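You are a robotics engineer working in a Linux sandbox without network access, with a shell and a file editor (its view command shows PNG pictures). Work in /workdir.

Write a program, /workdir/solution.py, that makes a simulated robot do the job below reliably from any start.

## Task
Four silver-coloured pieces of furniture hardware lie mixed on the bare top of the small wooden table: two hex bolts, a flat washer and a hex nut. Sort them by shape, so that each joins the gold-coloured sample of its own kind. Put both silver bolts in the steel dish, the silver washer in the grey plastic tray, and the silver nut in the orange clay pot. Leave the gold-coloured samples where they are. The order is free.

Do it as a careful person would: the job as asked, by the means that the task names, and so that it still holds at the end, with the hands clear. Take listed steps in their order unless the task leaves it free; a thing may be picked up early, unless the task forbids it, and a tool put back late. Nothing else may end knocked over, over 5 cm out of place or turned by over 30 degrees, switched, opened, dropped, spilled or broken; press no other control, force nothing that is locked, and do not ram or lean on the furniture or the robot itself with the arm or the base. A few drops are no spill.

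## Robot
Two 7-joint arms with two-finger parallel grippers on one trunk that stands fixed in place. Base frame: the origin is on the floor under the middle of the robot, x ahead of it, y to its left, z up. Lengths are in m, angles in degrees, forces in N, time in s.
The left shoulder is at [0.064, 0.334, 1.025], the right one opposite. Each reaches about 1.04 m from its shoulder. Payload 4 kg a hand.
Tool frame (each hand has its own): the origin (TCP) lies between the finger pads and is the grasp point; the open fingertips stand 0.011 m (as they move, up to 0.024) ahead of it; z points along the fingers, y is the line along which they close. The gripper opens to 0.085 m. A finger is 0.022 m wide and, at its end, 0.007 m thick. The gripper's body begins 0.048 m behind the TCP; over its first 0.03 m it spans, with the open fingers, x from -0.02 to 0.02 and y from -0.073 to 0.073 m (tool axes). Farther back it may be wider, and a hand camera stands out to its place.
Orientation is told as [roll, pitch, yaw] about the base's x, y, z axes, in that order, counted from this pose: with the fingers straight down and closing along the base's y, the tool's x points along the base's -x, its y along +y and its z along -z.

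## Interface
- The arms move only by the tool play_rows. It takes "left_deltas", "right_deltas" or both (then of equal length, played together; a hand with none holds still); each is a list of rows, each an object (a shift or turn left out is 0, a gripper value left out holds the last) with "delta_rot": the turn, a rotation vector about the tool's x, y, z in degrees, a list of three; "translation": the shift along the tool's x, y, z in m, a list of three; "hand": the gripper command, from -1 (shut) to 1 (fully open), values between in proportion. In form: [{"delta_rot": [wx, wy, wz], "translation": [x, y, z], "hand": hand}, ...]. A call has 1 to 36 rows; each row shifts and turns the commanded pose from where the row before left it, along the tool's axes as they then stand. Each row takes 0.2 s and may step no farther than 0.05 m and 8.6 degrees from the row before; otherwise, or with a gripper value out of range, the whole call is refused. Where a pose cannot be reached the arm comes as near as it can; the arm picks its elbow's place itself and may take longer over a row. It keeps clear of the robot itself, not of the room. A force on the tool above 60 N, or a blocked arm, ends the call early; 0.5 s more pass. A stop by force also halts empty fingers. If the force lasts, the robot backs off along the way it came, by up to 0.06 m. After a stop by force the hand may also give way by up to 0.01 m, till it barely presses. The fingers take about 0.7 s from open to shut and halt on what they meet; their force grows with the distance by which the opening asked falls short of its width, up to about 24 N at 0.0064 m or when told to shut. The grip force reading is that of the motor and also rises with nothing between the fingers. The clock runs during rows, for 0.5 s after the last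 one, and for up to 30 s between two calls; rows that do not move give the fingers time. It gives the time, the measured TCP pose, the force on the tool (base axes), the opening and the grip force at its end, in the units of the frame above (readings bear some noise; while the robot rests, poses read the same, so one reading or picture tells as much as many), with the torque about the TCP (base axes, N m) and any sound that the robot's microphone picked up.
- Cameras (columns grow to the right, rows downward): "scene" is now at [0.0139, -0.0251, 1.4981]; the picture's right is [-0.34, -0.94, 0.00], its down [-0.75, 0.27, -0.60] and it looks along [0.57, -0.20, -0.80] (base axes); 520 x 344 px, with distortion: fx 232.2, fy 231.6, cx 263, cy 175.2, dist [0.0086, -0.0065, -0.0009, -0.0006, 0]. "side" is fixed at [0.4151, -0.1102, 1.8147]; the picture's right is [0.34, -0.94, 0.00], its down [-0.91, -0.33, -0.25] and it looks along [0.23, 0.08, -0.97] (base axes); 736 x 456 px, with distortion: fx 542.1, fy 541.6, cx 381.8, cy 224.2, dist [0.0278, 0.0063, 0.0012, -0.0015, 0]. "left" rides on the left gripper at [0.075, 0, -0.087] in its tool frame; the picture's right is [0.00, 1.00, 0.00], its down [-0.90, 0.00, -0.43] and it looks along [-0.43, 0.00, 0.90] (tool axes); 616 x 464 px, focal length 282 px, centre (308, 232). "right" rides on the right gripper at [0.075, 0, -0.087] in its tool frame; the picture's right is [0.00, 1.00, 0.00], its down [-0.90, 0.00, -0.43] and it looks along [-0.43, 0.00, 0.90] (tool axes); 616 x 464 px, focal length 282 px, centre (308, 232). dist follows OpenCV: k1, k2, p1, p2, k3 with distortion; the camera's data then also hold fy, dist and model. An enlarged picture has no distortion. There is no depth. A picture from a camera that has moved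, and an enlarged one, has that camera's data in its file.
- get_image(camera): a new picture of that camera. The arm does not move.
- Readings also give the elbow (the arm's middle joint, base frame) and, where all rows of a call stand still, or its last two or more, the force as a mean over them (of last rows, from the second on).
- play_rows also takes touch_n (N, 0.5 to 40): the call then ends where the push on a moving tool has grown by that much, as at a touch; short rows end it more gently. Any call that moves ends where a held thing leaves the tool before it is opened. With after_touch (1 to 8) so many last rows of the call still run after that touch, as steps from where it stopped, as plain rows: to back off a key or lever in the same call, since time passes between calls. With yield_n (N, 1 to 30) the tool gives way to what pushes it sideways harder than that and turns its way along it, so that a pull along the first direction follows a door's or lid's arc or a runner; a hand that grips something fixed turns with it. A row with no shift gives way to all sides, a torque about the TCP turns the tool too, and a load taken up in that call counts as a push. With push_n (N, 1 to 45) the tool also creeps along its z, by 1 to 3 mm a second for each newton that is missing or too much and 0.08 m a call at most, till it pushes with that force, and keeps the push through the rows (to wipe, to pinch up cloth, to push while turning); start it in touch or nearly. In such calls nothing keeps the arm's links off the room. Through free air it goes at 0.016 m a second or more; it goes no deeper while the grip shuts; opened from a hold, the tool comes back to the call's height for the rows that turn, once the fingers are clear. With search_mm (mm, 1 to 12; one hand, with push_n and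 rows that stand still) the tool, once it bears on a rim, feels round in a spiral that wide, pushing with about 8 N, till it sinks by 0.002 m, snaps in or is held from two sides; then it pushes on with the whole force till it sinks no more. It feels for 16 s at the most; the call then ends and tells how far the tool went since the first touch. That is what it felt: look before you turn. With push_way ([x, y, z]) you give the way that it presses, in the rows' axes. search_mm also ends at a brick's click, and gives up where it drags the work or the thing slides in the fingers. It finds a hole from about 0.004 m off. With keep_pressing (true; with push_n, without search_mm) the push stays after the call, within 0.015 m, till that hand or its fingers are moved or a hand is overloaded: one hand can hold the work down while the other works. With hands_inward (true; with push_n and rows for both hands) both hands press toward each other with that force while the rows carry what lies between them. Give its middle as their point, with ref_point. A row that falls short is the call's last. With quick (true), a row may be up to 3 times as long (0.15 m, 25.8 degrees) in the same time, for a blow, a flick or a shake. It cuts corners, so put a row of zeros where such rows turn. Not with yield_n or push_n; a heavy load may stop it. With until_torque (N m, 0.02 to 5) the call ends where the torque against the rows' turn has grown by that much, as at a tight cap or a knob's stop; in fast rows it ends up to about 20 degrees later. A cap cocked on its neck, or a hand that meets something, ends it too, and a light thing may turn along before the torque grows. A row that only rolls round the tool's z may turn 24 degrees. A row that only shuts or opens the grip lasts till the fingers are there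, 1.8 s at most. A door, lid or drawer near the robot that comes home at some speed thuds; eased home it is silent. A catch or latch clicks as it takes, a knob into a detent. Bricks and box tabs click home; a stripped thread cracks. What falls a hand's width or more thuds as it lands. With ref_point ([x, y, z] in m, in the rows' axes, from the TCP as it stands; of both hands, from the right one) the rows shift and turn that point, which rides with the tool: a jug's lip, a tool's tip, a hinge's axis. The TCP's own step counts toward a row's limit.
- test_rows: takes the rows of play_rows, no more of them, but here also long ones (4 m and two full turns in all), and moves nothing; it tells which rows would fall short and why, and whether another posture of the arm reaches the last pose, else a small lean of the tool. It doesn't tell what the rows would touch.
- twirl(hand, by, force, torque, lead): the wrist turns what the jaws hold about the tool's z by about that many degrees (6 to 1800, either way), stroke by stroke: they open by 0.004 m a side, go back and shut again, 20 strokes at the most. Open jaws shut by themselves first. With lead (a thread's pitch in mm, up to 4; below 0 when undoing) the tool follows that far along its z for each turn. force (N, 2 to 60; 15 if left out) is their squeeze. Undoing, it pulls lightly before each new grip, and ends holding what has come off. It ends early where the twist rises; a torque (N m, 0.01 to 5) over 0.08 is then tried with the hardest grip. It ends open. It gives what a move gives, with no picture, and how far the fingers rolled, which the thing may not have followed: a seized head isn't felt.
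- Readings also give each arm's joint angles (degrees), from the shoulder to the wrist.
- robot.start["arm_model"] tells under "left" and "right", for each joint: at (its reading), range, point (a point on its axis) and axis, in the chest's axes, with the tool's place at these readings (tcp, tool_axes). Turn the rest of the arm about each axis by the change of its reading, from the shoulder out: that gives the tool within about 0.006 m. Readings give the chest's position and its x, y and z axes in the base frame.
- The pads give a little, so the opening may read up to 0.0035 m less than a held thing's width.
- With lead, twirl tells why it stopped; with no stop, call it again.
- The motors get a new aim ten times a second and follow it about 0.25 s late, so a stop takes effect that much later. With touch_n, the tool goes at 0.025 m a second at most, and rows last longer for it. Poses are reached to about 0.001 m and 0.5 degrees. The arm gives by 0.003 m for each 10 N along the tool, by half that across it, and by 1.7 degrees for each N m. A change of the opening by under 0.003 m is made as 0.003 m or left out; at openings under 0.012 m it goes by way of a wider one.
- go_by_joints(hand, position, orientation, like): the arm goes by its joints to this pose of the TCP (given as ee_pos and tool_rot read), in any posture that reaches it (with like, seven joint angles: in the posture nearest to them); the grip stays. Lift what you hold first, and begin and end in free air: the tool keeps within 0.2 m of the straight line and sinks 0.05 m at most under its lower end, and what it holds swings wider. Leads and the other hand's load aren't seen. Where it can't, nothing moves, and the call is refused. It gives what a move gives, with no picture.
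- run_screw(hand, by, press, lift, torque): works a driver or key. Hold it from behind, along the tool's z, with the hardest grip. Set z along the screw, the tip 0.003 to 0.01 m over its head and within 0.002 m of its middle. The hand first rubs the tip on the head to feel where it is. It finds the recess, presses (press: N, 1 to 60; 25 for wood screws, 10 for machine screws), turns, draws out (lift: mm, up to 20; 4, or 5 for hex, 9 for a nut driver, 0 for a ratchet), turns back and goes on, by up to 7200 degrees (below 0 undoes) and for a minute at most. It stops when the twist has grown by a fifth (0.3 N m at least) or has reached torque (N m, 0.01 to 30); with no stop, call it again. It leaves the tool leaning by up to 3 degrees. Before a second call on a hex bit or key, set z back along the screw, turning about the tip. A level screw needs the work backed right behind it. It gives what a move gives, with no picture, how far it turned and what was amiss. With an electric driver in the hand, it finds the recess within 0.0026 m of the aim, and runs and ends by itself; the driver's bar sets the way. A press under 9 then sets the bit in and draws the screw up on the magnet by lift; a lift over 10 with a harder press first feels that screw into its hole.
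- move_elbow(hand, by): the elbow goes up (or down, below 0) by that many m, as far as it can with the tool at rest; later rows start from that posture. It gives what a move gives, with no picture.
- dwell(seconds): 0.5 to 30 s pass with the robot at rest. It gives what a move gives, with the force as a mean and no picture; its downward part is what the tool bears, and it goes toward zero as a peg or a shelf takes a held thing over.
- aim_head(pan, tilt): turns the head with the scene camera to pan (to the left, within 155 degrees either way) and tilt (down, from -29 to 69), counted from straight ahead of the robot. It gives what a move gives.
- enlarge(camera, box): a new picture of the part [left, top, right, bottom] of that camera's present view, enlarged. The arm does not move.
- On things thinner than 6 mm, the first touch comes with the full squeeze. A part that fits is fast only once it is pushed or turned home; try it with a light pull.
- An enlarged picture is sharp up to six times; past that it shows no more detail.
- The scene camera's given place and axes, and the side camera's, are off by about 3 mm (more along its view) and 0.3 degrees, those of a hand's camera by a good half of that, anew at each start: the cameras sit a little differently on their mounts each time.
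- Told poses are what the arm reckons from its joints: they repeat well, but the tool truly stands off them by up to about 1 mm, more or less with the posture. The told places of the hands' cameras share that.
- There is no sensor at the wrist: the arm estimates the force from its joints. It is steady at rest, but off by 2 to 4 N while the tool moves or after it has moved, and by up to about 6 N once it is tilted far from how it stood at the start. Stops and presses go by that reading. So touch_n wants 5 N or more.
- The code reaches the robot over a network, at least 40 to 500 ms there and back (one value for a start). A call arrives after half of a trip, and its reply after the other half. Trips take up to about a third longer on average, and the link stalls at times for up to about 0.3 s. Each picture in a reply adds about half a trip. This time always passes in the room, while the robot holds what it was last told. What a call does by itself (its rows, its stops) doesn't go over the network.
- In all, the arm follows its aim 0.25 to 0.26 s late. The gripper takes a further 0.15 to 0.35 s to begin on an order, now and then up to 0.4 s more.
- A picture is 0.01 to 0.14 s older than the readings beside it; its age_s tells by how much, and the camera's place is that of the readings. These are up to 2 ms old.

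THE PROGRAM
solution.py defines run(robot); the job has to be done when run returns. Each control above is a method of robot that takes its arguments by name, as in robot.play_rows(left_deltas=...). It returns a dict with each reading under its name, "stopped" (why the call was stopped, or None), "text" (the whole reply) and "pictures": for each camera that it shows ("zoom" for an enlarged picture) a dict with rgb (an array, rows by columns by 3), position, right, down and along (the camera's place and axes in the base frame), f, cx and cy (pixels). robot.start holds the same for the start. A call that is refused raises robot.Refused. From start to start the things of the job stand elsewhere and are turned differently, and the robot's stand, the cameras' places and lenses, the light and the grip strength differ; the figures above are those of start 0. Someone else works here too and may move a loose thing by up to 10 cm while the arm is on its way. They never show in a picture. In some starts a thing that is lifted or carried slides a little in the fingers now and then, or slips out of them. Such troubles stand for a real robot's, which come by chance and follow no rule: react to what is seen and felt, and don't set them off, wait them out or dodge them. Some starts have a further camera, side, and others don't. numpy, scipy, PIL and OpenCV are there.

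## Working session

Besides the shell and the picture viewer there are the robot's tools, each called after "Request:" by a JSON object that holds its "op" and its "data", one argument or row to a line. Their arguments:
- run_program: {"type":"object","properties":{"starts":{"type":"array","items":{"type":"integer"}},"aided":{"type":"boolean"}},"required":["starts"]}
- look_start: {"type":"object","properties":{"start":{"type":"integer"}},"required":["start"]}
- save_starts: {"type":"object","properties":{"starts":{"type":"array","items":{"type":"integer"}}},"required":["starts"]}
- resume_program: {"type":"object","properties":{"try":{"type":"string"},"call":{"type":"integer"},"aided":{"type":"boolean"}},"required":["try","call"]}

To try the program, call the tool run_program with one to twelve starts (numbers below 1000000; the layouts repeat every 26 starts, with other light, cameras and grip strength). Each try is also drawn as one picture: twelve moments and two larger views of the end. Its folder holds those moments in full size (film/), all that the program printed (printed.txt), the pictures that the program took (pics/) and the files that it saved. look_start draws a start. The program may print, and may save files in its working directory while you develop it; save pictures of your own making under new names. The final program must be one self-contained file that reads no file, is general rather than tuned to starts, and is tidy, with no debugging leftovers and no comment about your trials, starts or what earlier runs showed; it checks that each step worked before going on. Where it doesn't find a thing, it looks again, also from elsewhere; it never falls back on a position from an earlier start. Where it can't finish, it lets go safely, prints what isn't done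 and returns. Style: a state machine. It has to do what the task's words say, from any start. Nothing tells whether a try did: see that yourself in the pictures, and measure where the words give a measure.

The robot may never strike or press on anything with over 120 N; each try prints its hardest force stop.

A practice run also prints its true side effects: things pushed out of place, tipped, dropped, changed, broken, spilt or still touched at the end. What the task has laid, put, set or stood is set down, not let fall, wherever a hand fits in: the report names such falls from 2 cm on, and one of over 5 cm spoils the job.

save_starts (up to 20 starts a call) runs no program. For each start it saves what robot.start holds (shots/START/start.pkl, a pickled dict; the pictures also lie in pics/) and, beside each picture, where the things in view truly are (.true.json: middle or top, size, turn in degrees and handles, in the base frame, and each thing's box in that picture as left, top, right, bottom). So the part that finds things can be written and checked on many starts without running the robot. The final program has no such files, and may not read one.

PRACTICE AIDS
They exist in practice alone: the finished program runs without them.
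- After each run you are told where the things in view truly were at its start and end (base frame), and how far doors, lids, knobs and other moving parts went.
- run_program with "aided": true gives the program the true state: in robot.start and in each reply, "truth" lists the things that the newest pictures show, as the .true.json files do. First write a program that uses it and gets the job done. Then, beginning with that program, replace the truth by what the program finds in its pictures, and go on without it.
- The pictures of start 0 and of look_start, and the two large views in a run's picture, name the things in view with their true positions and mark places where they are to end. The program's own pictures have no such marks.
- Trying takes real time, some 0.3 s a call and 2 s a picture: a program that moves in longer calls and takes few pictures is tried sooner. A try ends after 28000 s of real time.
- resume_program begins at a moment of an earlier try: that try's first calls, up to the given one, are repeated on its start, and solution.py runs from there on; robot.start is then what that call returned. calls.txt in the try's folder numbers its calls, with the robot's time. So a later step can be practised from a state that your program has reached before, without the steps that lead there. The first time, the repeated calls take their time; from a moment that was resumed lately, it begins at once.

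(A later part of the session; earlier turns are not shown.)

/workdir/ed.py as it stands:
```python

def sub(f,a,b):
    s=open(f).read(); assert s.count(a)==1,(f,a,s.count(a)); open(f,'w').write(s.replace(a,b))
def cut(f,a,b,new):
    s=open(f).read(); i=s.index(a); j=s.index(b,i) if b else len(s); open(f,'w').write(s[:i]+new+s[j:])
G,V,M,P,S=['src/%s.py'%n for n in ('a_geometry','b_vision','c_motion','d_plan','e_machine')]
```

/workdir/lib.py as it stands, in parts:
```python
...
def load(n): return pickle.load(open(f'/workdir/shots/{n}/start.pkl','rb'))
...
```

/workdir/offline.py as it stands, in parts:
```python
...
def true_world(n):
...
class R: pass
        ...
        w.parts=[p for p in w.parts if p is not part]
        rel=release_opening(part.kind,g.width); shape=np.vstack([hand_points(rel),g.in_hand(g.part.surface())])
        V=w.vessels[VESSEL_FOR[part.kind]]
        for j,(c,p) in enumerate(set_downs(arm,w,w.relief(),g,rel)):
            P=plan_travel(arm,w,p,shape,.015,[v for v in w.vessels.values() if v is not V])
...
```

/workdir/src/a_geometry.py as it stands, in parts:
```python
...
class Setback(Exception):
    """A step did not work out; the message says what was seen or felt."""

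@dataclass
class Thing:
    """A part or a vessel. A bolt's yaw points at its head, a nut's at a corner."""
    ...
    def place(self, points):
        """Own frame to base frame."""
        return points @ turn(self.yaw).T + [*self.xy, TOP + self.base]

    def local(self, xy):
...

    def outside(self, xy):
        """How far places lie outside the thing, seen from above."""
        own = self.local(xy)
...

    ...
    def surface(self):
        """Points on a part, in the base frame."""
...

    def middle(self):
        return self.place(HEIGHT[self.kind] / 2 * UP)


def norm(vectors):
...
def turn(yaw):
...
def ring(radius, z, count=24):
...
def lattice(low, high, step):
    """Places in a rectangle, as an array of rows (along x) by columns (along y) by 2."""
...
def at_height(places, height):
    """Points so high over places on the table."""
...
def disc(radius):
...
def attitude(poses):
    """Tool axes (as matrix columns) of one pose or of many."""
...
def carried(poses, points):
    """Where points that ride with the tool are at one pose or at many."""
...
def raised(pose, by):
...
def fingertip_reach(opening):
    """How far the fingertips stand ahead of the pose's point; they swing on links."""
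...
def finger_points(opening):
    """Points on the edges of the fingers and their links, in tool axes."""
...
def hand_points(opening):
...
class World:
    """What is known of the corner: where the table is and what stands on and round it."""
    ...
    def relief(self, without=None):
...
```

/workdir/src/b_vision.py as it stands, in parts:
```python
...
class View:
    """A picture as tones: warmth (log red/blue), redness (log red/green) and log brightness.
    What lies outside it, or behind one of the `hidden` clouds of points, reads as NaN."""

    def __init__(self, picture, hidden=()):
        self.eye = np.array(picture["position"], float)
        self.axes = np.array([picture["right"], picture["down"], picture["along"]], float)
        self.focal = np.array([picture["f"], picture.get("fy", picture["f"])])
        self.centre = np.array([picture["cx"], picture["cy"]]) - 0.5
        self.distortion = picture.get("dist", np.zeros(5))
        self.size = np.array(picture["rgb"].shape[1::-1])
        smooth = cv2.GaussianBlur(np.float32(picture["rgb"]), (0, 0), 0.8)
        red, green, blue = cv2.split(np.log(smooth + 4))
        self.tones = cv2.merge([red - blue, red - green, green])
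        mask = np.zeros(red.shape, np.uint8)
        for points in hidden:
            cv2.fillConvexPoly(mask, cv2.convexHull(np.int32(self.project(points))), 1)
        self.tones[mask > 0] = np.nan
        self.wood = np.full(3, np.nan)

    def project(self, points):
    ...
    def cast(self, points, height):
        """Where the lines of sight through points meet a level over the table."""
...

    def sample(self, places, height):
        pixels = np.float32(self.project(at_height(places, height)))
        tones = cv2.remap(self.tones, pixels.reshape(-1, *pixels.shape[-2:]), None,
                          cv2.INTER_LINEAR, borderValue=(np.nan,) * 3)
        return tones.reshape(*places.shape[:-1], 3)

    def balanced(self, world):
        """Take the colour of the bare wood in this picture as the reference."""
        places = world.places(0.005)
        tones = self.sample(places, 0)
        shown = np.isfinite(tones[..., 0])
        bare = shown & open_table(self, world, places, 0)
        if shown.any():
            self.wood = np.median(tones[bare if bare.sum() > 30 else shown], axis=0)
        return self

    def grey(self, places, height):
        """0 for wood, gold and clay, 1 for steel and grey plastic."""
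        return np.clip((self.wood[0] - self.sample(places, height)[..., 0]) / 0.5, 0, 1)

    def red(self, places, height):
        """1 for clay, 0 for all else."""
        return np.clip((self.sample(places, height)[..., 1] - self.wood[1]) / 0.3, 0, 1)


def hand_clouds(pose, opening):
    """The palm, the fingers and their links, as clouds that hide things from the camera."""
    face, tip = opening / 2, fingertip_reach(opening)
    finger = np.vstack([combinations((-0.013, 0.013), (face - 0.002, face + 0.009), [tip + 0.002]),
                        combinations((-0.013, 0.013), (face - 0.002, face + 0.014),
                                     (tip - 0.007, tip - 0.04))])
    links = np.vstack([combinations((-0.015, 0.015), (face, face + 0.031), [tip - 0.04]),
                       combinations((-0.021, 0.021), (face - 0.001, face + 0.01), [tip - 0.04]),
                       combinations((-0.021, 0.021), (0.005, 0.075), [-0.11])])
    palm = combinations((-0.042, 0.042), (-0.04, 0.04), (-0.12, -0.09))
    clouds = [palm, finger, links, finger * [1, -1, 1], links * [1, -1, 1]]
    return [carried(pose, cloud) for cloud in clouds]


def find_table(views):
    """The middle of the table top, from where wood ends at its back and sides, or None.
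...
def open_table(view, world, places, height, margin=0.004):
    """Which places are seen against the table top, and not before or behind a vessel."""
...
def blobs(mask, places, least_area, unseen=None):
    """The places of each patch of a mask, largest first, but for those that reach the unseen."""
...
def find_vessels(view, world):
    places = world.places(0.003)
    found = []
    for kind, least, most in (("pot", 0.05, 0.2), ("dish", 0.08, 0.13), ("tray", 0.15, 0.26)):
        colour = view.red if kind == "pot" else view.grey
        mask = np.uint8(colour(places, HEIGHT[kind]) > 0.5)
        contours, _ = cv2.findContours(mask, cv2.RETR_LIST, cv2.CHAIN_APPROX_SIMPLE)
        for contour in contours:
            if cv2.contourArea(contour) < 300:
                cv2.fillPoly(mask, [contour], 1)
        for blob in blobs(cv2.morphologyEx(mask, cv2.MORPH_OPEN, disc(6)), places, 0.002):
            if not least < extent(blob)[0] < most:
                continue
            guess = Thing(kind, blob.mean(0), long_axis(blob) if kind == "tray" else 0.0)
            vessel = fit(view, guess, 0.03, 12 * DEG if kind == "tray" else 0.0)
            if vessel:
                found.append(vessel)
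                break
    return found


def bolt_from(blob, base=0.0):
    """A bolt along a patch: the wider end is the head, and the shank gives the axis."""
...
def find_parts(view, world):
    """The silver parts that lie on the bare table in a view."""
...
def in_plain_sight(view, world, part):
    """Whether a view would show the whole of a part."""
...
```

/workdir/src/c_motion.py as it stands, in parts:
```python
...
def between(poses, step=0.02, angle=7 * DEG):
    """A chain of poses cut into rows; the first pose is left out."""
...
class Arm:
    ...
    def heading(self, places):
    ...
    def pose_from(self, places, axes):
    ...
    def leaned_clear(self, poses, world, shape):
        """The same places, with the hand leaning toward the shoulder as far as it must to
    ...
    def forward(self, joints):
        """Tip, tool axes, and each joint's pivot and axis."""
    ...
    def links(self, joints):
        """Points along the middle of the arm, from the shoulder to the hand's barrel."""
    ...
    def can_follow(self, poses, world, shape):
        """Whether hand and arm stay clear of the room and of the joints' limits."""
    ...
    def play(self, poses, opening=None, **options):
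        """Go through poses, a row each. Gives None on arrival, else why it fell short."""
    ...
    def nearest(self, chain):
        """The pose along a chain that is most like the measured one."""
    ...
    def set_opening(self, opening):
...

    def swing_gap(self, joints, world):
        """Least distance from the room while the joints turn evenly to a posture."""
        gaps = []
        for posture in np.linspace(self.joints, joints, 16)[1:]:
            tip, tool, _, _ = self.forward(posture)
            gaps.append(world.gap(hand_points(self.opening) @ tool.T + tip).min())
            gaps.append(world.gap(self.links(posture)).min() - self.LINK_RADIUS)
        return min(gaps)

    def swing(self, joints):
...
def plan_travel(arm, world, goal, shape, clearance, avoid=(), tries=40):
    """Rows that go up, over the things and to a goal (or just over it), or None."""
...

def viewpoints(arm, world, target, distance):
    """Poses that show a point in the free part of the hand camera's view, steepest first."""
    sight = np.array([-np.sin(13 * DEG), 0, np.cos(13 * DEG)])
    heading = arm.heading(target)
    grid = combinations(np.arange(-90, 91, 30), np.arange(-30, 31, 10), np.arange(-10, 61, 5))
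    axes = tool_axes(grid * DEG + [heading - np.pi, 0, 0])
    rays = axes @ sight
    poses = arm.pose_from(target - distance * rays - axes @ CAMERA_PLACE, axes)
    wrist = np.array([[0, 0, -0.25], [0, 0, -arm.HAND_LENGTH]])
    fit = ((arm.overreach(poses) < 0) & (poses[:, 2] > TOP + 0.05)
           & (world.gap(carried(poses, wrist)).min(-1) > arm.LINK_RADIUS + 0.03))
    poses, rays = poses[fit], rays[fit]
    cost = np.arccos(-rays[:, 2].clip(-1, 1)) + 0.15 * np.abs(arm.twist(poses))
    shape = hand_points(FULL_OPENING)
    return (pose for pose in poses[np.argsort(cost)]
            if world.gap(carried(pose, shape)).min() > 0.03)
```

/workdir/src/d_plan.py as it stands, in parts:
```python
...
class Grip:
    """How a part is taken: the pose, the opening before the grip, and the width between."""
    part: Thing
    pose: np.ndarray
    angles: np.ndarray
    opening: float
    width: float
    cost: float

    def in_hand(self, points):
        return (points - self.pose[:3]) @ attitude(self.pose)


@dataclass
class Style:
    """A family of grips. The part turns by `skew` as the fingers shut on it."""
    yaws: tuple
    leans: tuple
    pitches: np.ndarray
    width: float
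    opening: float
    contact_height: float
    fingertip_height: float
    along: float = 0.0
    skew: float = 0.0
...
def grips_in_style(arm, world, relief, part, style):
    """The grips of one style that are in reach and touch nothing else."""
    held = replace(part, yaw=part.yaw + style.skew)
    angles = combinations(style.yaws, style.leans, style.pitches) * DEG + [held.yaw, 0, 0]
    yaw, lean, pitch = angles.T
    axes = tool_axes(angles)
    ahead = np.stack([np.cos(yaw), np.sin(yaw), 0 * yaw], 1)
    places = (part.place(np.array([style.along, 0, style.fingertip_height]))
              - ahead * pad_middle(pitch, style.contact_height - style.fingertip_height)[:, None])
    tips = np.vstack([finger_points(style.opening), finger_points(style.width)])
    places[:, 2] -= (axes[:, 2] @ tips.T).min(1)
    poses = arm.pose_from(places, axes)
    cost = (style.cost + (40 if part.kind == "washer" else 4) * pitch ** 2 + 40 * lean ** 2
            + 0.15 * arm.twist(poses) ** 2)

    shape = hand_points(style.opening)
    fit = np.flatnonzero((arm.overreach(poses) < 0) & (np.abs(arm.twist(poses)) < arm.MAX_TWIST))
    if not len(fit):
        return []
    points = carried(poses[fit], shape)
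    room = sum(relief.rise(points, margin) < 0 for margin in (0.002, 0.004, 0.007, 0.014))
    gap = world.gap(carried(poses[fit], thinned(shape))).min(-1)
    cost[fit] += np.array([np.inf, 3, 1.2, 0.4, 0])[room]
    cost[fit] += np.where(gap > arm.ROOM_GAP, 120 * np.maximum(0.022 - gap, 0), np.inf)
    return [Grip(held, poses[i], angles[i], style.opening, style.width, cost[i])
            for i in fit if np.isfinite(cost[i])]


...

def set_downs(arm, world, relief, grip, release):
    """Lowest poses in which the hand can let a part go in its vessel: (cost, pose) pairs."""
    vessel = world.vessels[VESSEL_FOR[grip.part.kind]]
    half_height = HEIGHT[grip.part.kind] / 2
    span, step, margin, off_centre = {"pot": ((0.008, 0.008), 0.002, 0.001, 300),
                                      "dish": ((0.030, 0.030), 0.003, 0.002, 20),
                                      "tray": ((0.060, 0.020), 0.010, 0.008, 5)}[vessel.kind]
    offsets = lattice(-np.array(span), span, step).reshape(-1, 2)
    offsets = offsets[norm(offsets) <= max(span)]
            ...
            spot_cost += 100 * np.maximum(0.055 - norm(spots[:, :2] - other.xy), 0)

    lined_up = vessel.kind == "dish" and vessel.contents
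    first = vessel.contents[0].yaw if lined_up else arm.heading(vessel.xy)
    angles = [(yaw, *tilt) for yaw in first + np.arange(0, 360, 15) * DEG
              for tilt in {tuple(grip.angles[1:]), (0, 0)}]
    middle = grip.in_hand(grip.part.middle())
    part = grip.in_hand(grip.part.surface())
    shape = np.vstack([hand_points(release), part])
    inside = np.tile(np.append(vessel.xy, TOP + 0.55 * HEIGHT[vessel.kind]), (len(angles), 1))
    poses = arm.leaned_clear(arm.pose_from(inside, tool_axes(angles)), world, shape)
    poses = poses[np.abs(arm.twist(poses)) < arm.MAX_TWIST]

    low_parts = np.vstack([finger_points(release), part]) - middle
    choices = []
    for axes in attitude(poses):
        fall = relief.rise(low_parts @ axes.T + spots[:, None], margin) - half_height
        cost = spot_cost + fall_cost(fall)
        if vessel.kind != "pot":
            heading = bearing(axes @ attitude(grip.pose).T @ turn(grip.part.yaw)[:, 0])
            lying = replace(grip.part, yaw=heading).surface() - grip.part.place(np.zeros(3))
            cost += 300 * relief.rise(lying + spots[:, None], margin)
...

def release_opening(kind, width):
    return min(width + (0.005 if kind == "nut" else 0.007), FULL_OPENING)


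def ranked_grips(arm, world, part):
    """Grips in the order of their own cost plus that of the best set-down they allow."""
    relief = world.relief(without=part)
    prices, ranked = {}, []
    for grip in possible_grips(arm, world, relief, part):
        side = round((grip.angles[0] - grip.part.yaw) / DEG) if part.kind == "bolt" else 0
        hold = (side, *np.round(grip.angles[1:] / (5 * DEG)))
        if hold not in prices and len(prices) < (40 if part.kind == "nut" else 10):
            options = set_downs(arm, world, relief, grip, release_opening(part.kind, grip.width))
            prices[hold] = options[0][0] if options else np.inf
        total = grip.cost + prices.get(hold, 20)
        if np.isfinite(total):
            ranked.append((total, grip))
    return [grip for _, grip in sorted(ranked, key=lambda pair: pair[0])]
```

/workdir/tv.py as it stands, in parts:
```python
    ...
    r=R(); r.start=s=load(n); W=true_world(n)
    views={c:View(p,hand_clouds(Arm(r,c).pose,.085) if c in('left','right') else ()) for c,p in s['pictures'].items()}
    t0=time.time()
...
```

View /workdir/v/a.png

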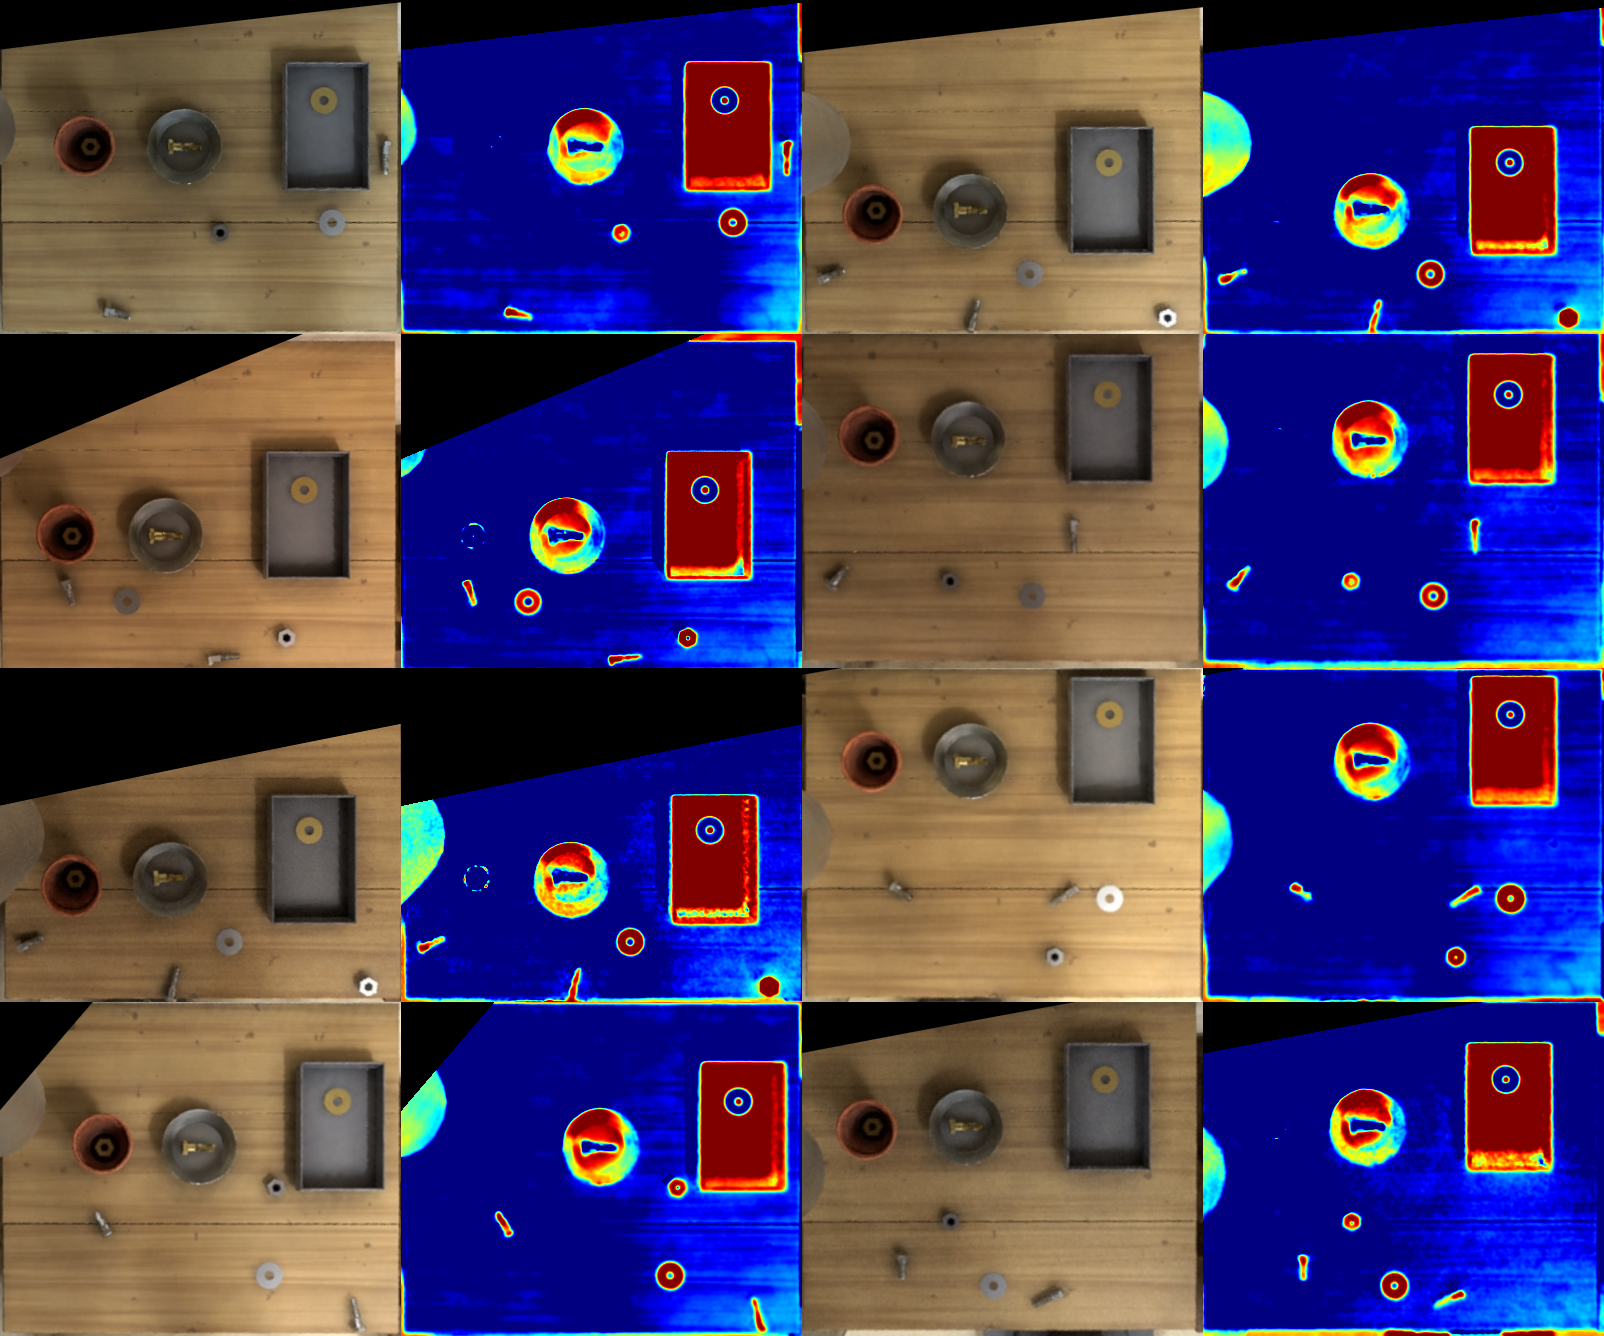

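```bash
cd /workdir && ls -la src && grep -n "print" src/*.py; grep -n "def balanced" -A 22 src/b_vision.py
```

```text
total 56
drwxr-xr-x 2 agent agent  4096 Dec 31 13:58 .
drwxr-xr-x 8 agent agent  4096 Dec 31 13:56 ..
-rw-r--r-- 1 agent agent 11227 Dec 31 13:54 a_geometry.py
-rw-r--r-- 1 agent agent 12264 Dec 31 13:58 b_vision.py
-rw-r--r-- 1 agent agent 12443 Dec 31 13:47 c_motion.py
-rw-r--r-- 1 agent agent  7910 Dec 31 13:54 d_plan.py
60:    def balanced(self, world):
61-        """Take the colour of the bare wood in this picture as the reference."""
62-        places = world.places(0.005)
63-        tones = self.sample(places, 0)
64-        shown = np.isfinite(tones[..., 0])
65-        bare = shown & open_table(self, world, places, 0)
66-        if shown.any():
67-            self.wood = np.median(tones[bare if bare.sum() > 30 else shown], axis=0)
68-        return self
69-
70-    def grey(self, places, height):
71-        """0 for wood, gold and clay, 1 for steel and grey plastic."""
72-        return np.clip((self.wood[0] - self.sample(places, height)[..., 0]) / 0.5, 0, 1)
73-
74-    def red(self, places, height):
75-        """1 for clay, 0 for all else."""
76-        return np.clip((self.sample(places, height)[..., 1] - self.wood[1]) / 0.3, 0, 1)
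77-
78-
79-def hand_clouds(pose, opening):
80-    """The palm, the fingers and their links, as clouds that hide things from the camera."""
81-    face, tip = opening / 2, fingertip_reach(opening)
82-    finger = np.vstack([combinations((-0.013, 0.013), (face - 0.002, face + 0.009), [tip + 0.002]),
```

```bash
cd /workdir && export OMP_NUM_THREADS=1 && python3 - <<'EOF'
from ed import *
cut(V,"    def sample(self, places, height):","def hand_clouds(",'''    def sample(self, places, height):
        """The tones at places on a level over the table."""
        pixels = self.project(at_height(places, height))
        return read_off(self.tones, pixels, borderValue=(np.nan,) * 3)

    def balanced(self, world):
        """Map the tones of the bare wood, which drift with the light across the table."""
        places = world.places(self.WOOD_STEP)
        tones = self.sample(places, 0)
        bare = np.isfinite(tones[..., 0]) & open_table(self, world, places, 0)
        if bare.sum() < 10:
            raise Setback("a picture shows none of the table")
        typical = np.median(tones[bare], axis=0)
        self.wood, self.wood_corner = typical, places[0, 0]
        for _ in range(4):
            alike = bare & (np.abs(tones - self.wood)[..., :2] < (0.11, 0.07)).all(-1)
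            weight = cv2.erode(np.float32(alike), disc(1))[..., None]
            sums = cv2.GaussianBlur(np.dstack([np.nan_to_num(tones - typical) * weight, weight]),
                                    (0, 0), 0.025 / self.WOOD_STEP)
            self.wood = typical + sums[..., :3] / (sums[..., 3:] + 0.002)
        return self

    def tint(self, places, height):
        """The tones, less those of the wood nearby."""
        cells = (places - self.wood_corner)[..., ::-1] / self.WOOD_STEP
        wood = read_off(self.wood, cells, borderMode=cv2.BORDER_REPLICATE)
        return self.sample(places, height) - wood

    def grey(self, places, height):
        """0 for wood, gold and clay, 1 for steel and grey plastic."""
        return np.clip(-self.tint(places, height)[..., 0] / 0.35, 0, 1)

    def red(self, places, height):
        """1 for clay, 0 for all else."""
        return np.clip(self.tint(places, height)[..., 1] / 0.3, 0, 1)


def read_off(image, pixels, **border):
    rows = np.float32(pixels).reshape(-1, *pixels.shape[-2:])
    return cv2.remap(image, rows, None, cv2.INTER_LINEAR, **border).reshape(*pixels.shape[:-1], -1)


''')
sub(V,"        self.wood = np.full(3, np.nan)\n","        self.wood = self.wood_corner = None\n")
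sub(V,'reads as NaN."""\n','reads as NaN."""\n    WOOD_STEP = 0.005\n')
sub(V,"mask = np.uint8(colour(places, HEIGHT[kind]) > 0.5)","mask = np.uint8(colour(places, HEIGHT[kind]) > 0.35)")
open(V,'a').write('''

def inside(vessel):
    """Places over a vessel, and which of them lie well within its wall."""
    half = TRAY_HALF if vessel.kind == "tray" else np.full(2, RADIUS[vessel.kind])
    places = lattice(-half, half, 0.001) @ turn(vessel.yaw)[:2, :2].T + vessel.xy
    return places, vessel.outside(places) < {"pot": -0.016, "dish": -0.010, "tray": -0.008}[
        vessel.kind]


def lying_in(vessel, kind, blob):
    if kind == "bolt":
        return bolt_from(blob, FLOOR[vessel.kind])
    return Thing(kind, blob.mean(0), base=FLOOR[vessel.kind])


def find_sample(view, vessel):
    """The gold sample in a vessel, as a list of none or one. The pot's dark floor is so
    narrow that its sample can only lie near the middle."""
    kind = next(part for part, home in VESSEL_FOR.items() if home == vessel.kind)
    if vessel.kind == "pot":
        return [Thing(kind, vessel.xy, base=FLOOR["pot"])]
    places, within = inside(vessel)
    height = FLOOR[vessel.kind] + HEIGHT[kind] / 2
    within &= vessel.outside(view.cast(at_height(places, height), HEIGHT[vessel.kind])) < -0.008
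    gold = np.uint8(within & (view.grey(places, height) < 0.15))
    found = blobs(cv2.morphologyEx(gold, cv2.MORPH_CLOSE, disc(2)), places, 150e-6)
    return [lying_in(vessel, kind, blob) for blob in found[:1]]


def find_newcomer(before, after, kind):
    """The part by which two looks into a vessel differ, or None. A look is (view, vessel)."""
    view, vessel = after
    places, within = inside(vessel)
    height = FLOOR[vessel.kind] + HEIGHT[kind] * (1.5 if vessel.kind == "pot" else 0.5)
    change = view.sample(places, height) - before[0].sample(inside(before[1])[0], height)
    within &= np.isfinite(change[..., 0])
    if not within.any():
        return None
    change = np.nan_to_num(change - np.nanmedian(change, axis=(0, 1)))
    strength = cv2.GaussianBlur(norm(cv2.GaussianBlur(change, (0, 0), 0.8) * [1.5, 0, 1]),
                                (0, 0), 1.5)
    found = blobs(within & (strength > 0.16), places, 150e-6)
    return lying_in(vessel, kind, found[0]) if found else None
''')
EOF
cat > src/e_machine.py <<'EOF'


# ----------------------------------------------------------------------------------------
# The state machine
# ----------------------------------------------------------------------------------------

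class Sorter:
    """Each state is a method that returns the next state, or None at the end.

    orient -> make_room -> survey -> choose -> [study] -> inspect -> approach -> take
    -> carry -> lower -> let_go -> confirm -> choose ... -> survey -> finish.
    A Setback in any state leads to recover.
    """
    # Where to look for things: offsets from the middle of the table, and distance.
    OVERVIEWS = [((0, 0), 0.55), ((-0.12, 0.12), 0.40), ((-0.12, -0.15), 0.40),
                 ((0.10, -0.15), 0.35), ((0.10, 0.12), 0.35), ((0, 0.22), 0.25),
                 ((0, -0.25), 0.25), ((0.17, 0.2), 0.22)]
    GRIP_RANGE = {"bolt": (0.005, 0.056), "washer": (0.030, 0.044), "nut": (0.009, 0.031)}
    TOUCH = 7
    HOVER = 0.035
    MOST_SETBACKS = 24

    def __init__(self, robot):
        self.robot = robot
        self.arm, self.idle = Arm(robot, "right"), Arm(robot, "left")
        self.world = None
        self.looks = {}
        self.sorted = Counter()
        self.failures = []
        self.setbacks = 0
        self.part = self.grip = self.set_down = None
        self.holding = False

    def run(self):
        state = self.orient
        while state:
            try:
                state = state()
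            except (Setback, self.robot.Refused) as trouble:
                print(f"{state.__name__}: {trouble}")
                self.setbacks += 1
                state = self.recover if self.setbacks < self.MOST_SETBACKS + 3 else None
        missing = WANTED - self.sorted
        for kind, count in missing.items():
            print(f"Not done: {count} {kind} not seen in the {VESSEL_FOR[kind]}.")
        if not missing:
            print("Done: all four parts were seen in their vessels.")

    # States

    def orient(self):
        """Find the table, and with it the fixtures round it, before an arm moves."""
        hands = {arm.side: hand_clouds(arm.pose, arm.opening) for arm in (self.arm, self.idle)}
        views = [View(picture, hands.get(camera, ()))
                 for camera, picture in self.robot.start["pictures"].items()]
        table = find_table(views)
        for pan in (0, 35, -35):
            if table is None:
                self.robot.aim_head(pan=pan, tilt=45)
                views.append(View(self.robot.get_image(camera="scene")["pictures"]["scene"]))
                table = find_table(views)
        if table is None:
            print("The table is not to be seen.")
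            return None
        self.world = World(table)
        return self.make_room

    def make_room(self):
        """Fold the idle arm over its own shoulder and bring the other to mid-range."""
        idle, arm, world = self.idle, self.arm, self.world
        folded = [-30, 0, 85, 0, 110, np.clip(np.degrees(idle.joints[6]), -160, 160)]
        idle.swing(idle.facing(idle.heading(idle.pose), folded))
        away = idle.facing(60 * DEG, folded)
        if idle.swing_gap(away, world) > 0.03:
            idle.swing(away)
        world.idle_arm = idle.spheres()
        arm.swing(arm.facing(np.clip(arm.heading(arm.pose), 10 * DEG, 40 * DEG),
                             [5, 0, 85, 0, 85, 0]))
        return self.survey

    def survey(self):
        """Look over the table, from more and more places while anything is missing."""
        world = self.world
        self.arm.set_opening(FULL_OPENING)
        for offset, distance in self.OVERVIEWS:
            if not self.go_to_see(at_height(world.table + offset, 0), distance):
                continue
            view = self.snap()
            if not world.vessels:
                table = find_table([view])
                if table is not None and norm(table - world.table) < 0.04:
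                    world.table = table
            self.take_in(view)
            missing = WANTED - self.sorted - Counter(part.kind for part in world.parts)
            if len(world.vessels) == len(VESSEL_FOR) and not missing:
                break
        if len(world.vessels) < len(VESSEL_FOR):
            raise Setback("a vessel is not to be seen")
        return self.choose if world.parts else self.finish

    def choose(self):
        """Pick the part that has given the least trouble, and of those the nearest."""
        if not self.world.parts:
            return self.survey
        self.part = min(self.world.parts, key=lambda part: (
            self.failures_at(part), norm(part.xy - self.arm.shoulder[:2])))
        return self.inspect if VESSEL_FOR[self.part.kind] in self.looks else self.study

    def study(self):
        """Look into the part's vessel before anything is put there."""
        view, vessel = self.look_into(VESSEL_FOR[self.part.kind])
        vessel.contents = vessel.contents or find_sample(view, vessel)
        return self.choose

    def inspect(self):
        """Look closely at how the part lies."""
        if not self.go_to_see(self.part.middle(), 0.21, skip=3 * self.failures_at(self.part)):
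            raise Setback(f"there is no way to look at the {self.part.kind}")
        self.part = self.look_again(self.part, 0.03)
        return self.approach if VESSEL_FOR[self.part.kind] in self.looks else self.study

    def approach(self):
        """Go to just over the best grip that the arm can reach."""
        for grip in ranked_grips(self.arm, self.world, self.part)[:25]:
            rows = plan_visit(self.arm, self.world, grip.pose, hand_points(grip.opening),
                              self.HOVER)
            if rows is not None:
                self.grip = grip
                self.move(rows, grip.opening)
                return self.take
        raise Setback(f"there is no way to grip the {self.part.kind}")

    def take(self):
        """See that the part is still there, go down, and shut the fingers on it."""
        arm, grip, planned = self.arm, self.grip, self.part
        self.part = self.look_again(planned, 0.007)
        self.descend(grip.pose, hand_points(grip.opening), 0.003)
        if grip.sink > 0.0015:
            arm.set_opening(grip.width + Grip.SNUG)
            self.descend(raised(arm.pose, -grip.sink), hand_points(grip.width), grip.sink)
        if planned.kind == "washer":
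            self.feel_for_table()
        arm.set_opening(0.0)
        self.holding = True
        self.check_hold(f"the fingers missed the {planned.kind}")
        self.world.parts = [part for part in self.world.parts if part is not self.part]
        self.part, grip.width = planned, arm.opening
        return self.carry

    def carry(self):
        """Carry the part, low and round the other vessels, to just over its set-down."""
        arm, world, grip = self.arm, self.world, self.grip
        vessel = world.vessels[VESSEL_FOR[grip.part.kind]]
        others = [other for other in world.vessels.values() if other is not vessel]
        for _, pose in set_downs(arm, world, world.relief(), grip)[:20]:
            rows = plan_visit(arm, world, pose, grip.loaded_hand(), 0.01, others)
            if rows is not None:
                self.set_down = pose
                self.move(rows)
                return self.lower
        raise Setback(f"there is no way to the {vessel.kind}")

    def lower(self):
        """See that the vessel is still there, and lower the part into it."""
        self.check_vessel()
        self.descend(self.set_down, self.grip.loaded_hand(), 0.012)
        self.check_vessel()
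        return self.let_go

    def let_go(self):
        self.release()
        return self.confirm

    def confirm(self):
        """See that the part has joined its sample."""
        kind = self.part.kind
        before = self.looks[VESSEL_FOR[kind]][1:]
        after = self.look_into(VESSEL_FOR[kind])
        newcomer = find_newcomer(before, after, kind)
        if newcomer is None:
            raise Setback(f"the {kind} is not to be seen in the {VESSEL_FOR[kind]}")
        after[1].contents.append(newcomer)
        self.sorted[kind] += 1
        print(f"A {kind} is in the {VESSEL_FOR[kind]}.")
        return self.choose

    def recover(self):
        """Get clear and begin again from what is seen and felt now."""
        if self.part:
            self.failures.append(self.part.xy)
        self.rise()
        if self.holding:
            return self.carry if self.failures_at(self.part) % 3 else self.put_back
        if self.setbacks >= self.MOST_SETBACKS:
            return self.finish
        return self.survey if self.world.idle_arm else self.make_room

    def put_back(self):
        """Lay the part down again where it was taken."""
        rows = plan_visit(self.arm, self.world, self.grip.pose, self.grip.loaded_hand(), 0.02)
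        if rows is None:
            raise Setback(f"there is no way to put the {self.part.kind} back")
        self.move(rows)
        self.descend(self.grip.pose, self.grip.loaded_hand(), 0.015)
        self.release()
        return self.recover

    def finish(self):
        """Leave the hand high and clear."""
        if self.arm.pose[2] < TOP + 0.15:
            self.go_to_see(at_height(self.world.table, 0), 0.5)
        return None

    # Moves that the states share

    def hand_shape(self):
        return self.grip.loaded_hand() if self.holding else hand_points(self.arm.opening)

    def move(self, rows, opening=None):
        stopped = self.arm.play(rows, opening)
        self.check_hold()
        if stopped:
            raise Setback(stopped)

    def descend(self, pose, shape, slack):
        """Go down to a pose, feeling the way. A touch within `slack` of it counts as there."""
        rows = self.arm.leaned_clear(between([self.arm.pose, pose], 0.004), self.world, shape)
        stopped = self.arm.play(rows, touch_n=self.TOUCH)
        self.check_hold()
        short = self.arm.pose[2] - pose[2]
        if stopped and short > slack:
            raise Setback(f"the hand met something {short * 1000:.0f} mm early")
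        if stopped:
            self.move([raised(self.arm.pose, 0.003)])

    def feel_for_table(self):
        """Bring the fingertips to a hair over the top, where they can take a flat part."""
        arm = self.arm
        if not arm.play(between([arm.pose, raised(arm.pose, -0.008)], 0.001), touch_n=6):
            raise Setback("the fingers did not feel the table")
        growth = fingertip_reach(self.grip.width) - fingertip_reach(arm.opening)
        self.move([raised(arm.pose, arm.measured[2] - arm.pose[2] + growth + 0.0002)])

    def release(self):
        self.holding = False
        self.arm.play([self.arm.pose] * 3, self.grip.release())
        if self.arm.opening < self.grip.width + 0.002:
            self.arm.play([self.arm.pose] * 4, self.grip.release() + 0.003)
        self.rise()

    def rise(self):
        """Go straight up until the hand is over all that stands near it."""
        arm, shape = self.arm, self.hand_shape()
        lift = self.world.relief().rise(carried(arm.pose, shape), 0.03) + 0.03
        if lift > 0.002:
            rows = between([arm.pose, raised(arm.pose, lift)], 0.01)
            self.move(arm.leaned_clear(rows, self.world, shape))

    def go_to(self, poses):
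        """Travel to the first of these poses that the arm can get to."""
        for pose in poses:
            rows = plan_travel(self.arm, self.world, pose, hand_points(FULL_OPENING), 0.04, tries=8)
            if rows is not None:
                self.move(rows)
                return True
        return False

    def go_to_see(self, point, distance, skip=0):
        poses = list(itertools.islice(viewpoints(self.arm, self.world, point, distance), 16))
        return self.go_to(poses[skip:] + poses[:skip])

    # Checks that the states share

    def failures_at(self, part):
        return sum(norm(place - part.xy) < 0.03 for place in self.failures)

    def check_hold(self, message=None):
        if self.holding:
            least, most = self.GRIP_RANGE[self.grip.part.kind]
            self.holding = self.arm.opening > 0.0015
            if not least < self.arm.opening < most:
                raise Setback(message or f"the {self.grip.part.kind} has slipped")

    def check_vessel(self):
        kind = VESSEL_FOR[self.grip.part.kind]
        known, view = self.world.vessels[kind], self.snap()
        seen = fit(view, known, 0.012)
        if seen is None or norm(seen.xy - known.xy) > 0.008:
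            self.take_in(view)
            raise Setback(f"the {kind} is not where it was")

    def view_of(self, picture):
        hidden = hand_clouds(self.arm.measured, self.arm.opening)
        if self.holding:
            hidden.append(carried(self.arm.measured, self.grip.in_hand(self.grip.part.surface())))
        return View(picture, hidden).balanced(self.world)

    def snap(self):
        return self.view_of(self.robot.get_image(camera="right")["pictures"]["right"])

    def close_up(self, wide, thing):
        """An enlarged view of a thing and the wood round it."""
        pixels = wide.project(thing.place(ring(RADIUS[thing.kind] + 0.03, HEIGHT[thing.kind] / 2)))
        size = wide.size * min((np.ptp(pixels, axis=0) / wide.size).max(), 1)
        corner = np.clip((pixels.min(0) + pixels.max(0) - size) / 2, 0, wide.size - size)
        box = [int(value) for value in (*corner, *(corner + size))]
        return self.view_of(self.robot.enlarge(camera="right", box=box)["pictures"]["zoom"])

    def take_in(self, view):
        """Bring the world up to date with a view: things that are new, moved or gone."""
        world = self.world
        for vessel in find_vessels(view, world):
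            known = world.vessels.setdefault(vessel.kind, vessel)
            if norm(known.xy - vessel.xy) > 0.015:
                known.move_to(vessel)
        seen = find_parts(view, world)
        kept = [part for part in world.parts
                if nearest_to(part, seen, 0.015) or not in_plain_sight(view, world, part)]
        world.parts = kept + [part for part in seen if not nearest_to(part, kept, 0.025)]

    def look_again(self, part, within):
        """The part as a close-up from here shows it."""
        wide = self.snap()
        self.take_in(wide)
        seen = nearest_to(part, find_parts(self.close_up(wide, part), self.world), within)
        if seen is None:
            raise Setback(f"the {part.kind} is not where it was")
        self.world.parts = [seen] + [other for other in self.world.parts
                                     if norm(other.xy - seen.xy) > 0.018]
        return seen

    def look_into(self, kind):
        """A close-up of a vessel, from the same pose as last time if it hasn't moved."""
        vessel = self.world.vessels[kind]
        pose, _, then = self.looks.get(kind, (None, None, None))
        unmoved = then is not None and norm(then.xy - vessel.xy) < 0.015
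        if not (unmoved and self.go_to([pose]) or self.go_to_see(vessel.middle(), 0.25)):
            raise Setback(f"there is no way to look into the {kind}")
        self.arm.set_opening(FULL_OPENING)
        wide = self.snap()
        self.take_in(wide)
        view = self.close_up(wide, vessel)
        seen = fit(view, vessel, 0.012, 4 * DEG if kind == "tray" else 0.0)
        if seen is None:
            raise Setback(f"the {kind} is not where it was")
        vessel.move_to(seen)
        self.looks[kind] = (self.arm.pose, view, seen)
        return view, vessel


def nearest_to(thing, others, within):
    near = [other for other in others if norm(other.xy - thing.xy) < within]
    return min(near, key=lambda other: norm(other.xy - thing.xy), default=None)


def run(robot):
    Sorter(robot).run()
EOF
python3 - <<'EOF'
from ed import *
sub(G,"    def middle(self):",'''    def move_to(self, other):
        """Take another thing's place and turn, along with the contents."""
        for thing in self.contents:
            thing.xy = other.place(np.append(self.local(thing.xy), 0))[:2]
            thing.yaw += other.yaw - self.yaw
        self.xy, self.yaw = other.xy, other.yaw

    def middle(self):''')
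sub(M,"    def swing_gap(self",'''    def facing(self, heading, rest):
        """A posture: the first joint turned to a heading, the others as given in degrees."""
        return np.append(heading * np.sign(self.axes[0, 2]), np.radians(rest))

    def spheres(self):
        """The room that the arm takes up now, as rounded boxes."""
        hand = carried(self.pose, np.outer((-0.05, -0.11, -0.17), UP))
        return ([(point, point, self.LINK_RADIUS) for point in self.links(self.joints)]
                + [(point, point, 0.09) for point in hand])

    def swing_gap(self''')
sub(M,"def viewpoints(",'''def plan_visit(arm, world, goal, shape, hover, avoid=()):
    """Rows to a place over a goal from which the hand can go straight down to it, or None."""
    above = arm.leaned_clear([raised(goal, hover)], world, shape)[0]
    rows = plan_travel(arm, world, above, shape, 0.015, avoid)
    if rows is None:
        return None
    down = arm.leaned_clear(between([rows[-1], goal]), world, shape)
    return rows if arm.can_follow(np.vstack([rows, down]), world, shape) else None


def viewpoints(''')
cut(P,'    """How a part is taken','@dataclass\nclass Style','''    """How a part is taken: the pose, the opening before the grip, and the width between.
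    A leaning hand can `sink` further once its fingers are SNUG round the part."""
    SNUG = 0.007

    part: Thing
    pose: np.ndarray
    angles: np.ndarray
    opening: float
    width: float
    sink: float
    cost: float

    def in_hand(self, points):
        return (points - self.pose[:3]) @ attitude(self.pose)

    def release(self):
        return min(self.width + (0.005 if self.part.kind == "nut" else 0.007), FULL_OPENING)

    def loaded_hand(self):
        return np.vstack([hand_points(self.release()), self.in_hand(self.part.surface())])


''')
sub(P,"return (points - self.pose[:3]) @","return (points - self.pose[:3] + self.sink * UP) @")
sub(P,"""    tips = np.vstack([finger_points(style.opening), finger_points(style.width)])
    places[:, 2] -= (axes[:, 2] @ tips.T).min(1)
""","""    lowest = [(axes[:, 2] @ finger_points(opening).T).min(1)
              for opening in (style.opening, style.width + Grip.SNUG, style.width)]
    places[:, 2] -= np.min(lowest, axis=0)
    sinks = np.min(lowest[1:], axis=0) - np.min(lowest, axis=0)
""")
sub(P,"style.opening, style.width, cost[i])","style.opening, style.width, sinks[i], cost[i])")
sub(P,"def set_downs(arm, world, relief, grip, release):","def set_downs(arm, world, relief, grip):")
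sub(P,"shape = np.vstack([hand_points(release), part])","shape = grip.loaded_hand()")
sub(P,"finger_points(release), part]","finger_points(grip.release()), part]")
cut(P,"def release_opening(","def ranked_grips","")
sub(P,", grip, release_opening(part.kind, grip.width))",", grip)")
sub('offline.py',"rel=release_opening(part.kind,g.width); shape=np.vstack([hand_points(rel),g.in_hand(g.part.surface())])","shape=g.loaded_hand()")
sub('offline.py',"w.relief(),g,rel)","w.relief(),g)")
EOF
cat > dev.txt <<'EOF'


# ---- development trace (not part of the final program)
import pickle, time
_LOG = []
def _fmt(t): return "%s(%.4f,%.4f,%.0f%s)" % (t.kind, *t.xy, t.yaw / DEG % 360, ",L%.0f" % (t.length * 1000) if t.kind == "bolt" else "")
def _wrap_state(name):
    inner = getattr(Sorter, name)
    def outer(self):
        self._state = name; t0 = time.process_time()
        try:
            return inner(self)
        finally:
            a = self.arm
            extra = ""
            if name == "survey": extra = "table %s " % self.world.table + " ".join(map(_fmt, [*self.world.vessels.values(), *self.world.parts]))
            if name in ("inspect", "choose") and self.part: extra = _fmt(self.part) + " of %d" % len(self.world.parts)
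            if name in ("study", "confirm"):
                v = self.world.vessels[VESSEL_FOR[self.part.kind]]; extra = " ".join(map(_fmt, [v, *v.contents]))
            if name == "approach" and self.grip: extra = "angles %s skew %.0f cost %.1f sink %.4f" % (np.round(self.grip.angles / DEG), (self.grip.part.yaw - self.part.yaw) / DEG, self.grip.cost, self.grip.sink)
            if name == "make_room": extra = "%s %s" % (np.degrees(self.idle.joints).round(), np.degrees(a.joints).round())
            _T.write("%s t%.0f cpu%.1f p%d tip %s tilt %.0f op %.4f %s\n" % (name, _LAST.get("t", 0), time.process_time() - t0, len(_LOG), a.measured[:3].round(4), norm(a.pose[3:5]) / DEG, a.opening, extra))
    outer.__name__ = name
    setattr(Sorter, name, outer)
for _n in "orient make_room survey study inspect approach take carry lower let_go confirm recover put_back finish".split():
    _wrap_state(_n)
_LAST = {}
_note = Arm.note
def _note2(self, reply):
    _LAST["t"] = reply["t"]
    if reply.get("stopped"): _T.write("   stop: %s F %s\n" % (reply["stopped"][:90], np.round(reply[self.side + "_ft_force"], 1)))
    if "sound" in reply["text"] or "heard" in reply["text"]: _T.write("   " + " ".join(l for l in reply["text"].split("\n") if "sound" in l or "heard" in l)[:200] + "\n")
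    _note(self, reply)
Arm.note = _note2
_view_of = Sorter.view_of
def _view_of2(self, picture):
    import copy
    hidden = hand_clouds(self.arm.measured, self.arm.opening)
    if self.holding: hidden.append(carried(self.arm.measured, self.grip.in_hand(self.grip.part.surface())))
    d = lambda t: dict(kind=t.kind, xy=t.xy.copy(), yaw=t.yaw, length=t.length, base=t.base)
    _LOG.append(dict(state=self._state, picture={**picture, "rgb": cv2.imencode(".png", picture["rgb"])[1]}, hidden=hidden, table=self.world.table, pose=self.arm.measured.copy(), opening=self.arm.opening,
                     vessels=[d(v) for v in self.world.vessels.values()], parts=[d(v) for v in self.world.parts], part=self.part and d(self.part)))
    return _view_of(self, picture)
Sorter.view_of = _view_of2
def run(robot):
    global _T
    _T = open("trace.txt", "w")
    try:
        Sorter(robot).run()
    finally:
        _T.close()
        pickle.dump(_LOG, open("log.pkl", "wb"))
EOF
cat > build.py <<'EOF'
import sys
parts=[open(f'/workdir/src/{n}.py').read().strip('\n') for n in ('a_geometry','b_vision','c_motion','d_plan','e_machine')]
s='\n\n\n'.join(parts)+'\n'
if 'dev' in sys.argv: s+=open('/workdir/dev.txt').read()
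open('/workdir/solution.py','w').write(s); compile(s,'solution.py','exec'); print(len(s.splitlines()),'lines')
EOF
python3 build.py dev; python3 tv.py | cut -d'|' -f3 | paste - - | cut -c1-150
cat > dbg.py <<'EOF'
from offline import *
for n in range(40):
    r=R(); r.start=load(n); idle=Arm(r,'left'); arm=Arm(r,'right'); w=true_world(n)
    folded=[-30, 0, 85, 0, 110, np.clip(np.degrees(idle.joints[6]), -160, 160)]
    w.idle_arm=arm.spheres()
    j=idle.facing(idle.heading(idle.pose),folded); g0=idle.swing_gap(idle.joints,w); g1=idle.swing_gap(j,w); idle.joints=j
    j=idle.facing(60*DEG,folded); g2=idle.swing_gap(j,w); idle.joints=j; t,a,_,_=idle.forward(j); idle.pose=idle.pose_from(t,a)
    w.idle_arm=idle.spheres()
    j=arm.facing(np.clip(arm.heading(arm.pose),10*DEG,40*DEG),[5,0,85,0,85,0])
    print(n,np.round([g0,g1,g2,arm.swing_gap(j,w)],3),end=' ' if n%3<2 else '\n')
print(t,arm.forward(j)[0])
EOF
python3 dbg.py
```

```text
1465 lines
 P6 D6 T6 w5 n6/-1 b6/-3 b7/2 0.61	 P1 D3 T0 w2 n2/-5 b2/1 b1/3 0.53
 P2 D3 T5 w2 n2/1 b2/1 b1/1 0.60	 P4 D5 T2 w3 b3/-2 n3/-0 b2/1 0.67
 P1 D2 T2 w2 n3/2 b3/1 b5/-0 0.58	 P5 D3 T3 w4 b4/3 n4/0 b5/-0 b191/132 0.60
 P4 D7 T3 w3 n3/-3 b4/6 b2/1 0.55	 P4 D5 T2 w4 n4/4 b3/2 b4/-1 0.61
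 P5 D5 T6 w5 n6/-1 b6/1 b6/1 0.56	 P6 D8 T5 w5 b4/4 n6/5 b5/-2 0.60
 P3 D1 T3 w1 n3/0 b1/1 b2/-2 0.55	 P1 D2 T1 w1 n1/4 b3/4 b1/2 0.56
 P6 D4 T6 w6 n6/0 b7/1 b7/-1 0.59	 P1 D3 T1 w1 n3/2 b1/4 b1/-0 0.60
 P0 D2 T1 w1 n1/-2 b3/6 b1/-5 0.67	 P3 D3 T2 w2 n2/-0 b2/-1 b0/1 0.63
 P1 D3 T1 w1 n2/-1 b2/-1 0.51	 P6 D9 T7 w7 n7/1 b6/2 b7/-0 0.54
 P3 D5 T4 w3 b2/1 n3/1 b1/3 0.56	 P2 D3 T2 w1 n1/3 b2/-1 b2/4 0.61
 P2 D3 T3 w3 n3/-3 b5/2 b3/-0 0.58	 P6 D6 T8 w6 n5/-1 b6/1 b5/-1 0.60
 P2 D5 T3 w4 n2/-0 b2/-0 n!!8/5 0.66	 P2 D3 T3 w2 n3/0 b3/1 b1/0 0.60
 P7 D4 T5 w6 n6/2 b7/3 b5/-0 b!!60/132 b284/66 0.61	 P4 D5 T2 w3 n3/-3 b3/-3 b4/-2 0.61
 P1 D2 T3 w2 n2/-1 b2/-1 b2/5 b101/-116 0.64	 P3 D5 T5 w4 b5/-0 b3/1 n3/3 0.60
 P2 D1 T3 w2 n3/1 b1/1 b4/0 b52/173 0.57	 P2 D5 T2 w1 b1/8 n1/5 b1/-1 b!!57/-70 0.65
 P3 D3 T6 w4 b4/3 b7/-1 0.65	 P3 D3 T3 w2 n2/-1 b2/-2 b2/4 0.68
 P6 D5 T4 w5 n4/-0 b4/4 b4/2 0.62	 P3 D3 T3 w2 b2/4 n3/0 b3/-7 0.64
 P5 D4 T2 w4 b4/7 b4/3 n4/-3 b!!103/112 0.66	 P1 D3 T2 w2 n3/5 b1/5 b2/-1 0.66
 P1 D2 T2 w2 n3/2 b1/-2 b3/-0 0.65	 P2 D2 T2 w2 n2/1 b3/3 b2/-1 0.64
 P5 D7 T5 w6 n6/-3 b3/0 b6/-4 0.63	 P2 D3 T1 w2 n3/-4 b2/2 b2/-1 0.61
0 [0.044 0.035 0.049 0.203] 1 [0.037 0.029 0.049 0.207] 2 [-0.05  -0.043  0.049  0.203]
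3 [-0.016 -0.     0.049  0.205] 4 [-0.     0.007  0.049  0.203] 5 [-0.045 -0.026  0.049  0.203]
6 [-0.047 -0.041  0.049  0.202] 7 [-0.05  -0.045  0.049  0.201] 8 [-0.033 -0.032  0.05   0.2  ]
9 [0.021 0.013 0.049 0.203] 10 [0.018 0.002 0.049 0.198] 11 [-0.05  -0.05   0.049  0.202]
12 [0.035 0.04  0.049 0.147] 13 [0.057 0.051 0.049 0.186] 14 [0.012 0.001 0.049 0.2  ]
15 [-0.026 -0.017  0.049  0.199] 16 [0.105 0.075 0.016 0.194] 17 [-0.035 -0.028  0.049  0.203]
18 [0.047 0.038 0.049 0.207] 19 [0.04  0.04  0.016 0.157] 20 [-0.049 -0.043  0.049  0.196]
21 [0.101 0.103 0.014 0.159] 22 [0.023 0.017 0.049 0.2  ] 23 [0.023 0.019 0.049 0.181]
24 [0.047 0.04  0.049 0.202] 25 [-0.027 -0.024  0.05   0.186] 26 [-0.021 -0.008  0.049  0.203]
27 [-0.016 -0.005  0.049  0.203] 28 [-0.007 -0.002  0.049  0.173] 29 [-0.01  -0.     0.049  0.205]
30 [-0.042 -0.036  0.049  0.202] 31 [0.024 0.016 0.049 0.204] 32 [-0.049 -0.043  0.049  0.204]
33 [-0.049 -0.05   0.049  0.204] 34 [0.026 0.021 0.049 0.208] 35 [0.05  0.038 0.049 0.201]
36 [0.006 0.    0.049 0.175] 37 [-0.001 -0.005  0.049  0.2  ] 38 [0.031 0.036 0.049 0.148]
39 [0.063 0.051 0.049 0.197] [0.12790234 0.44488377 1.24754761] [ 0.42770325 -0.23470419  1.11192308]
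```

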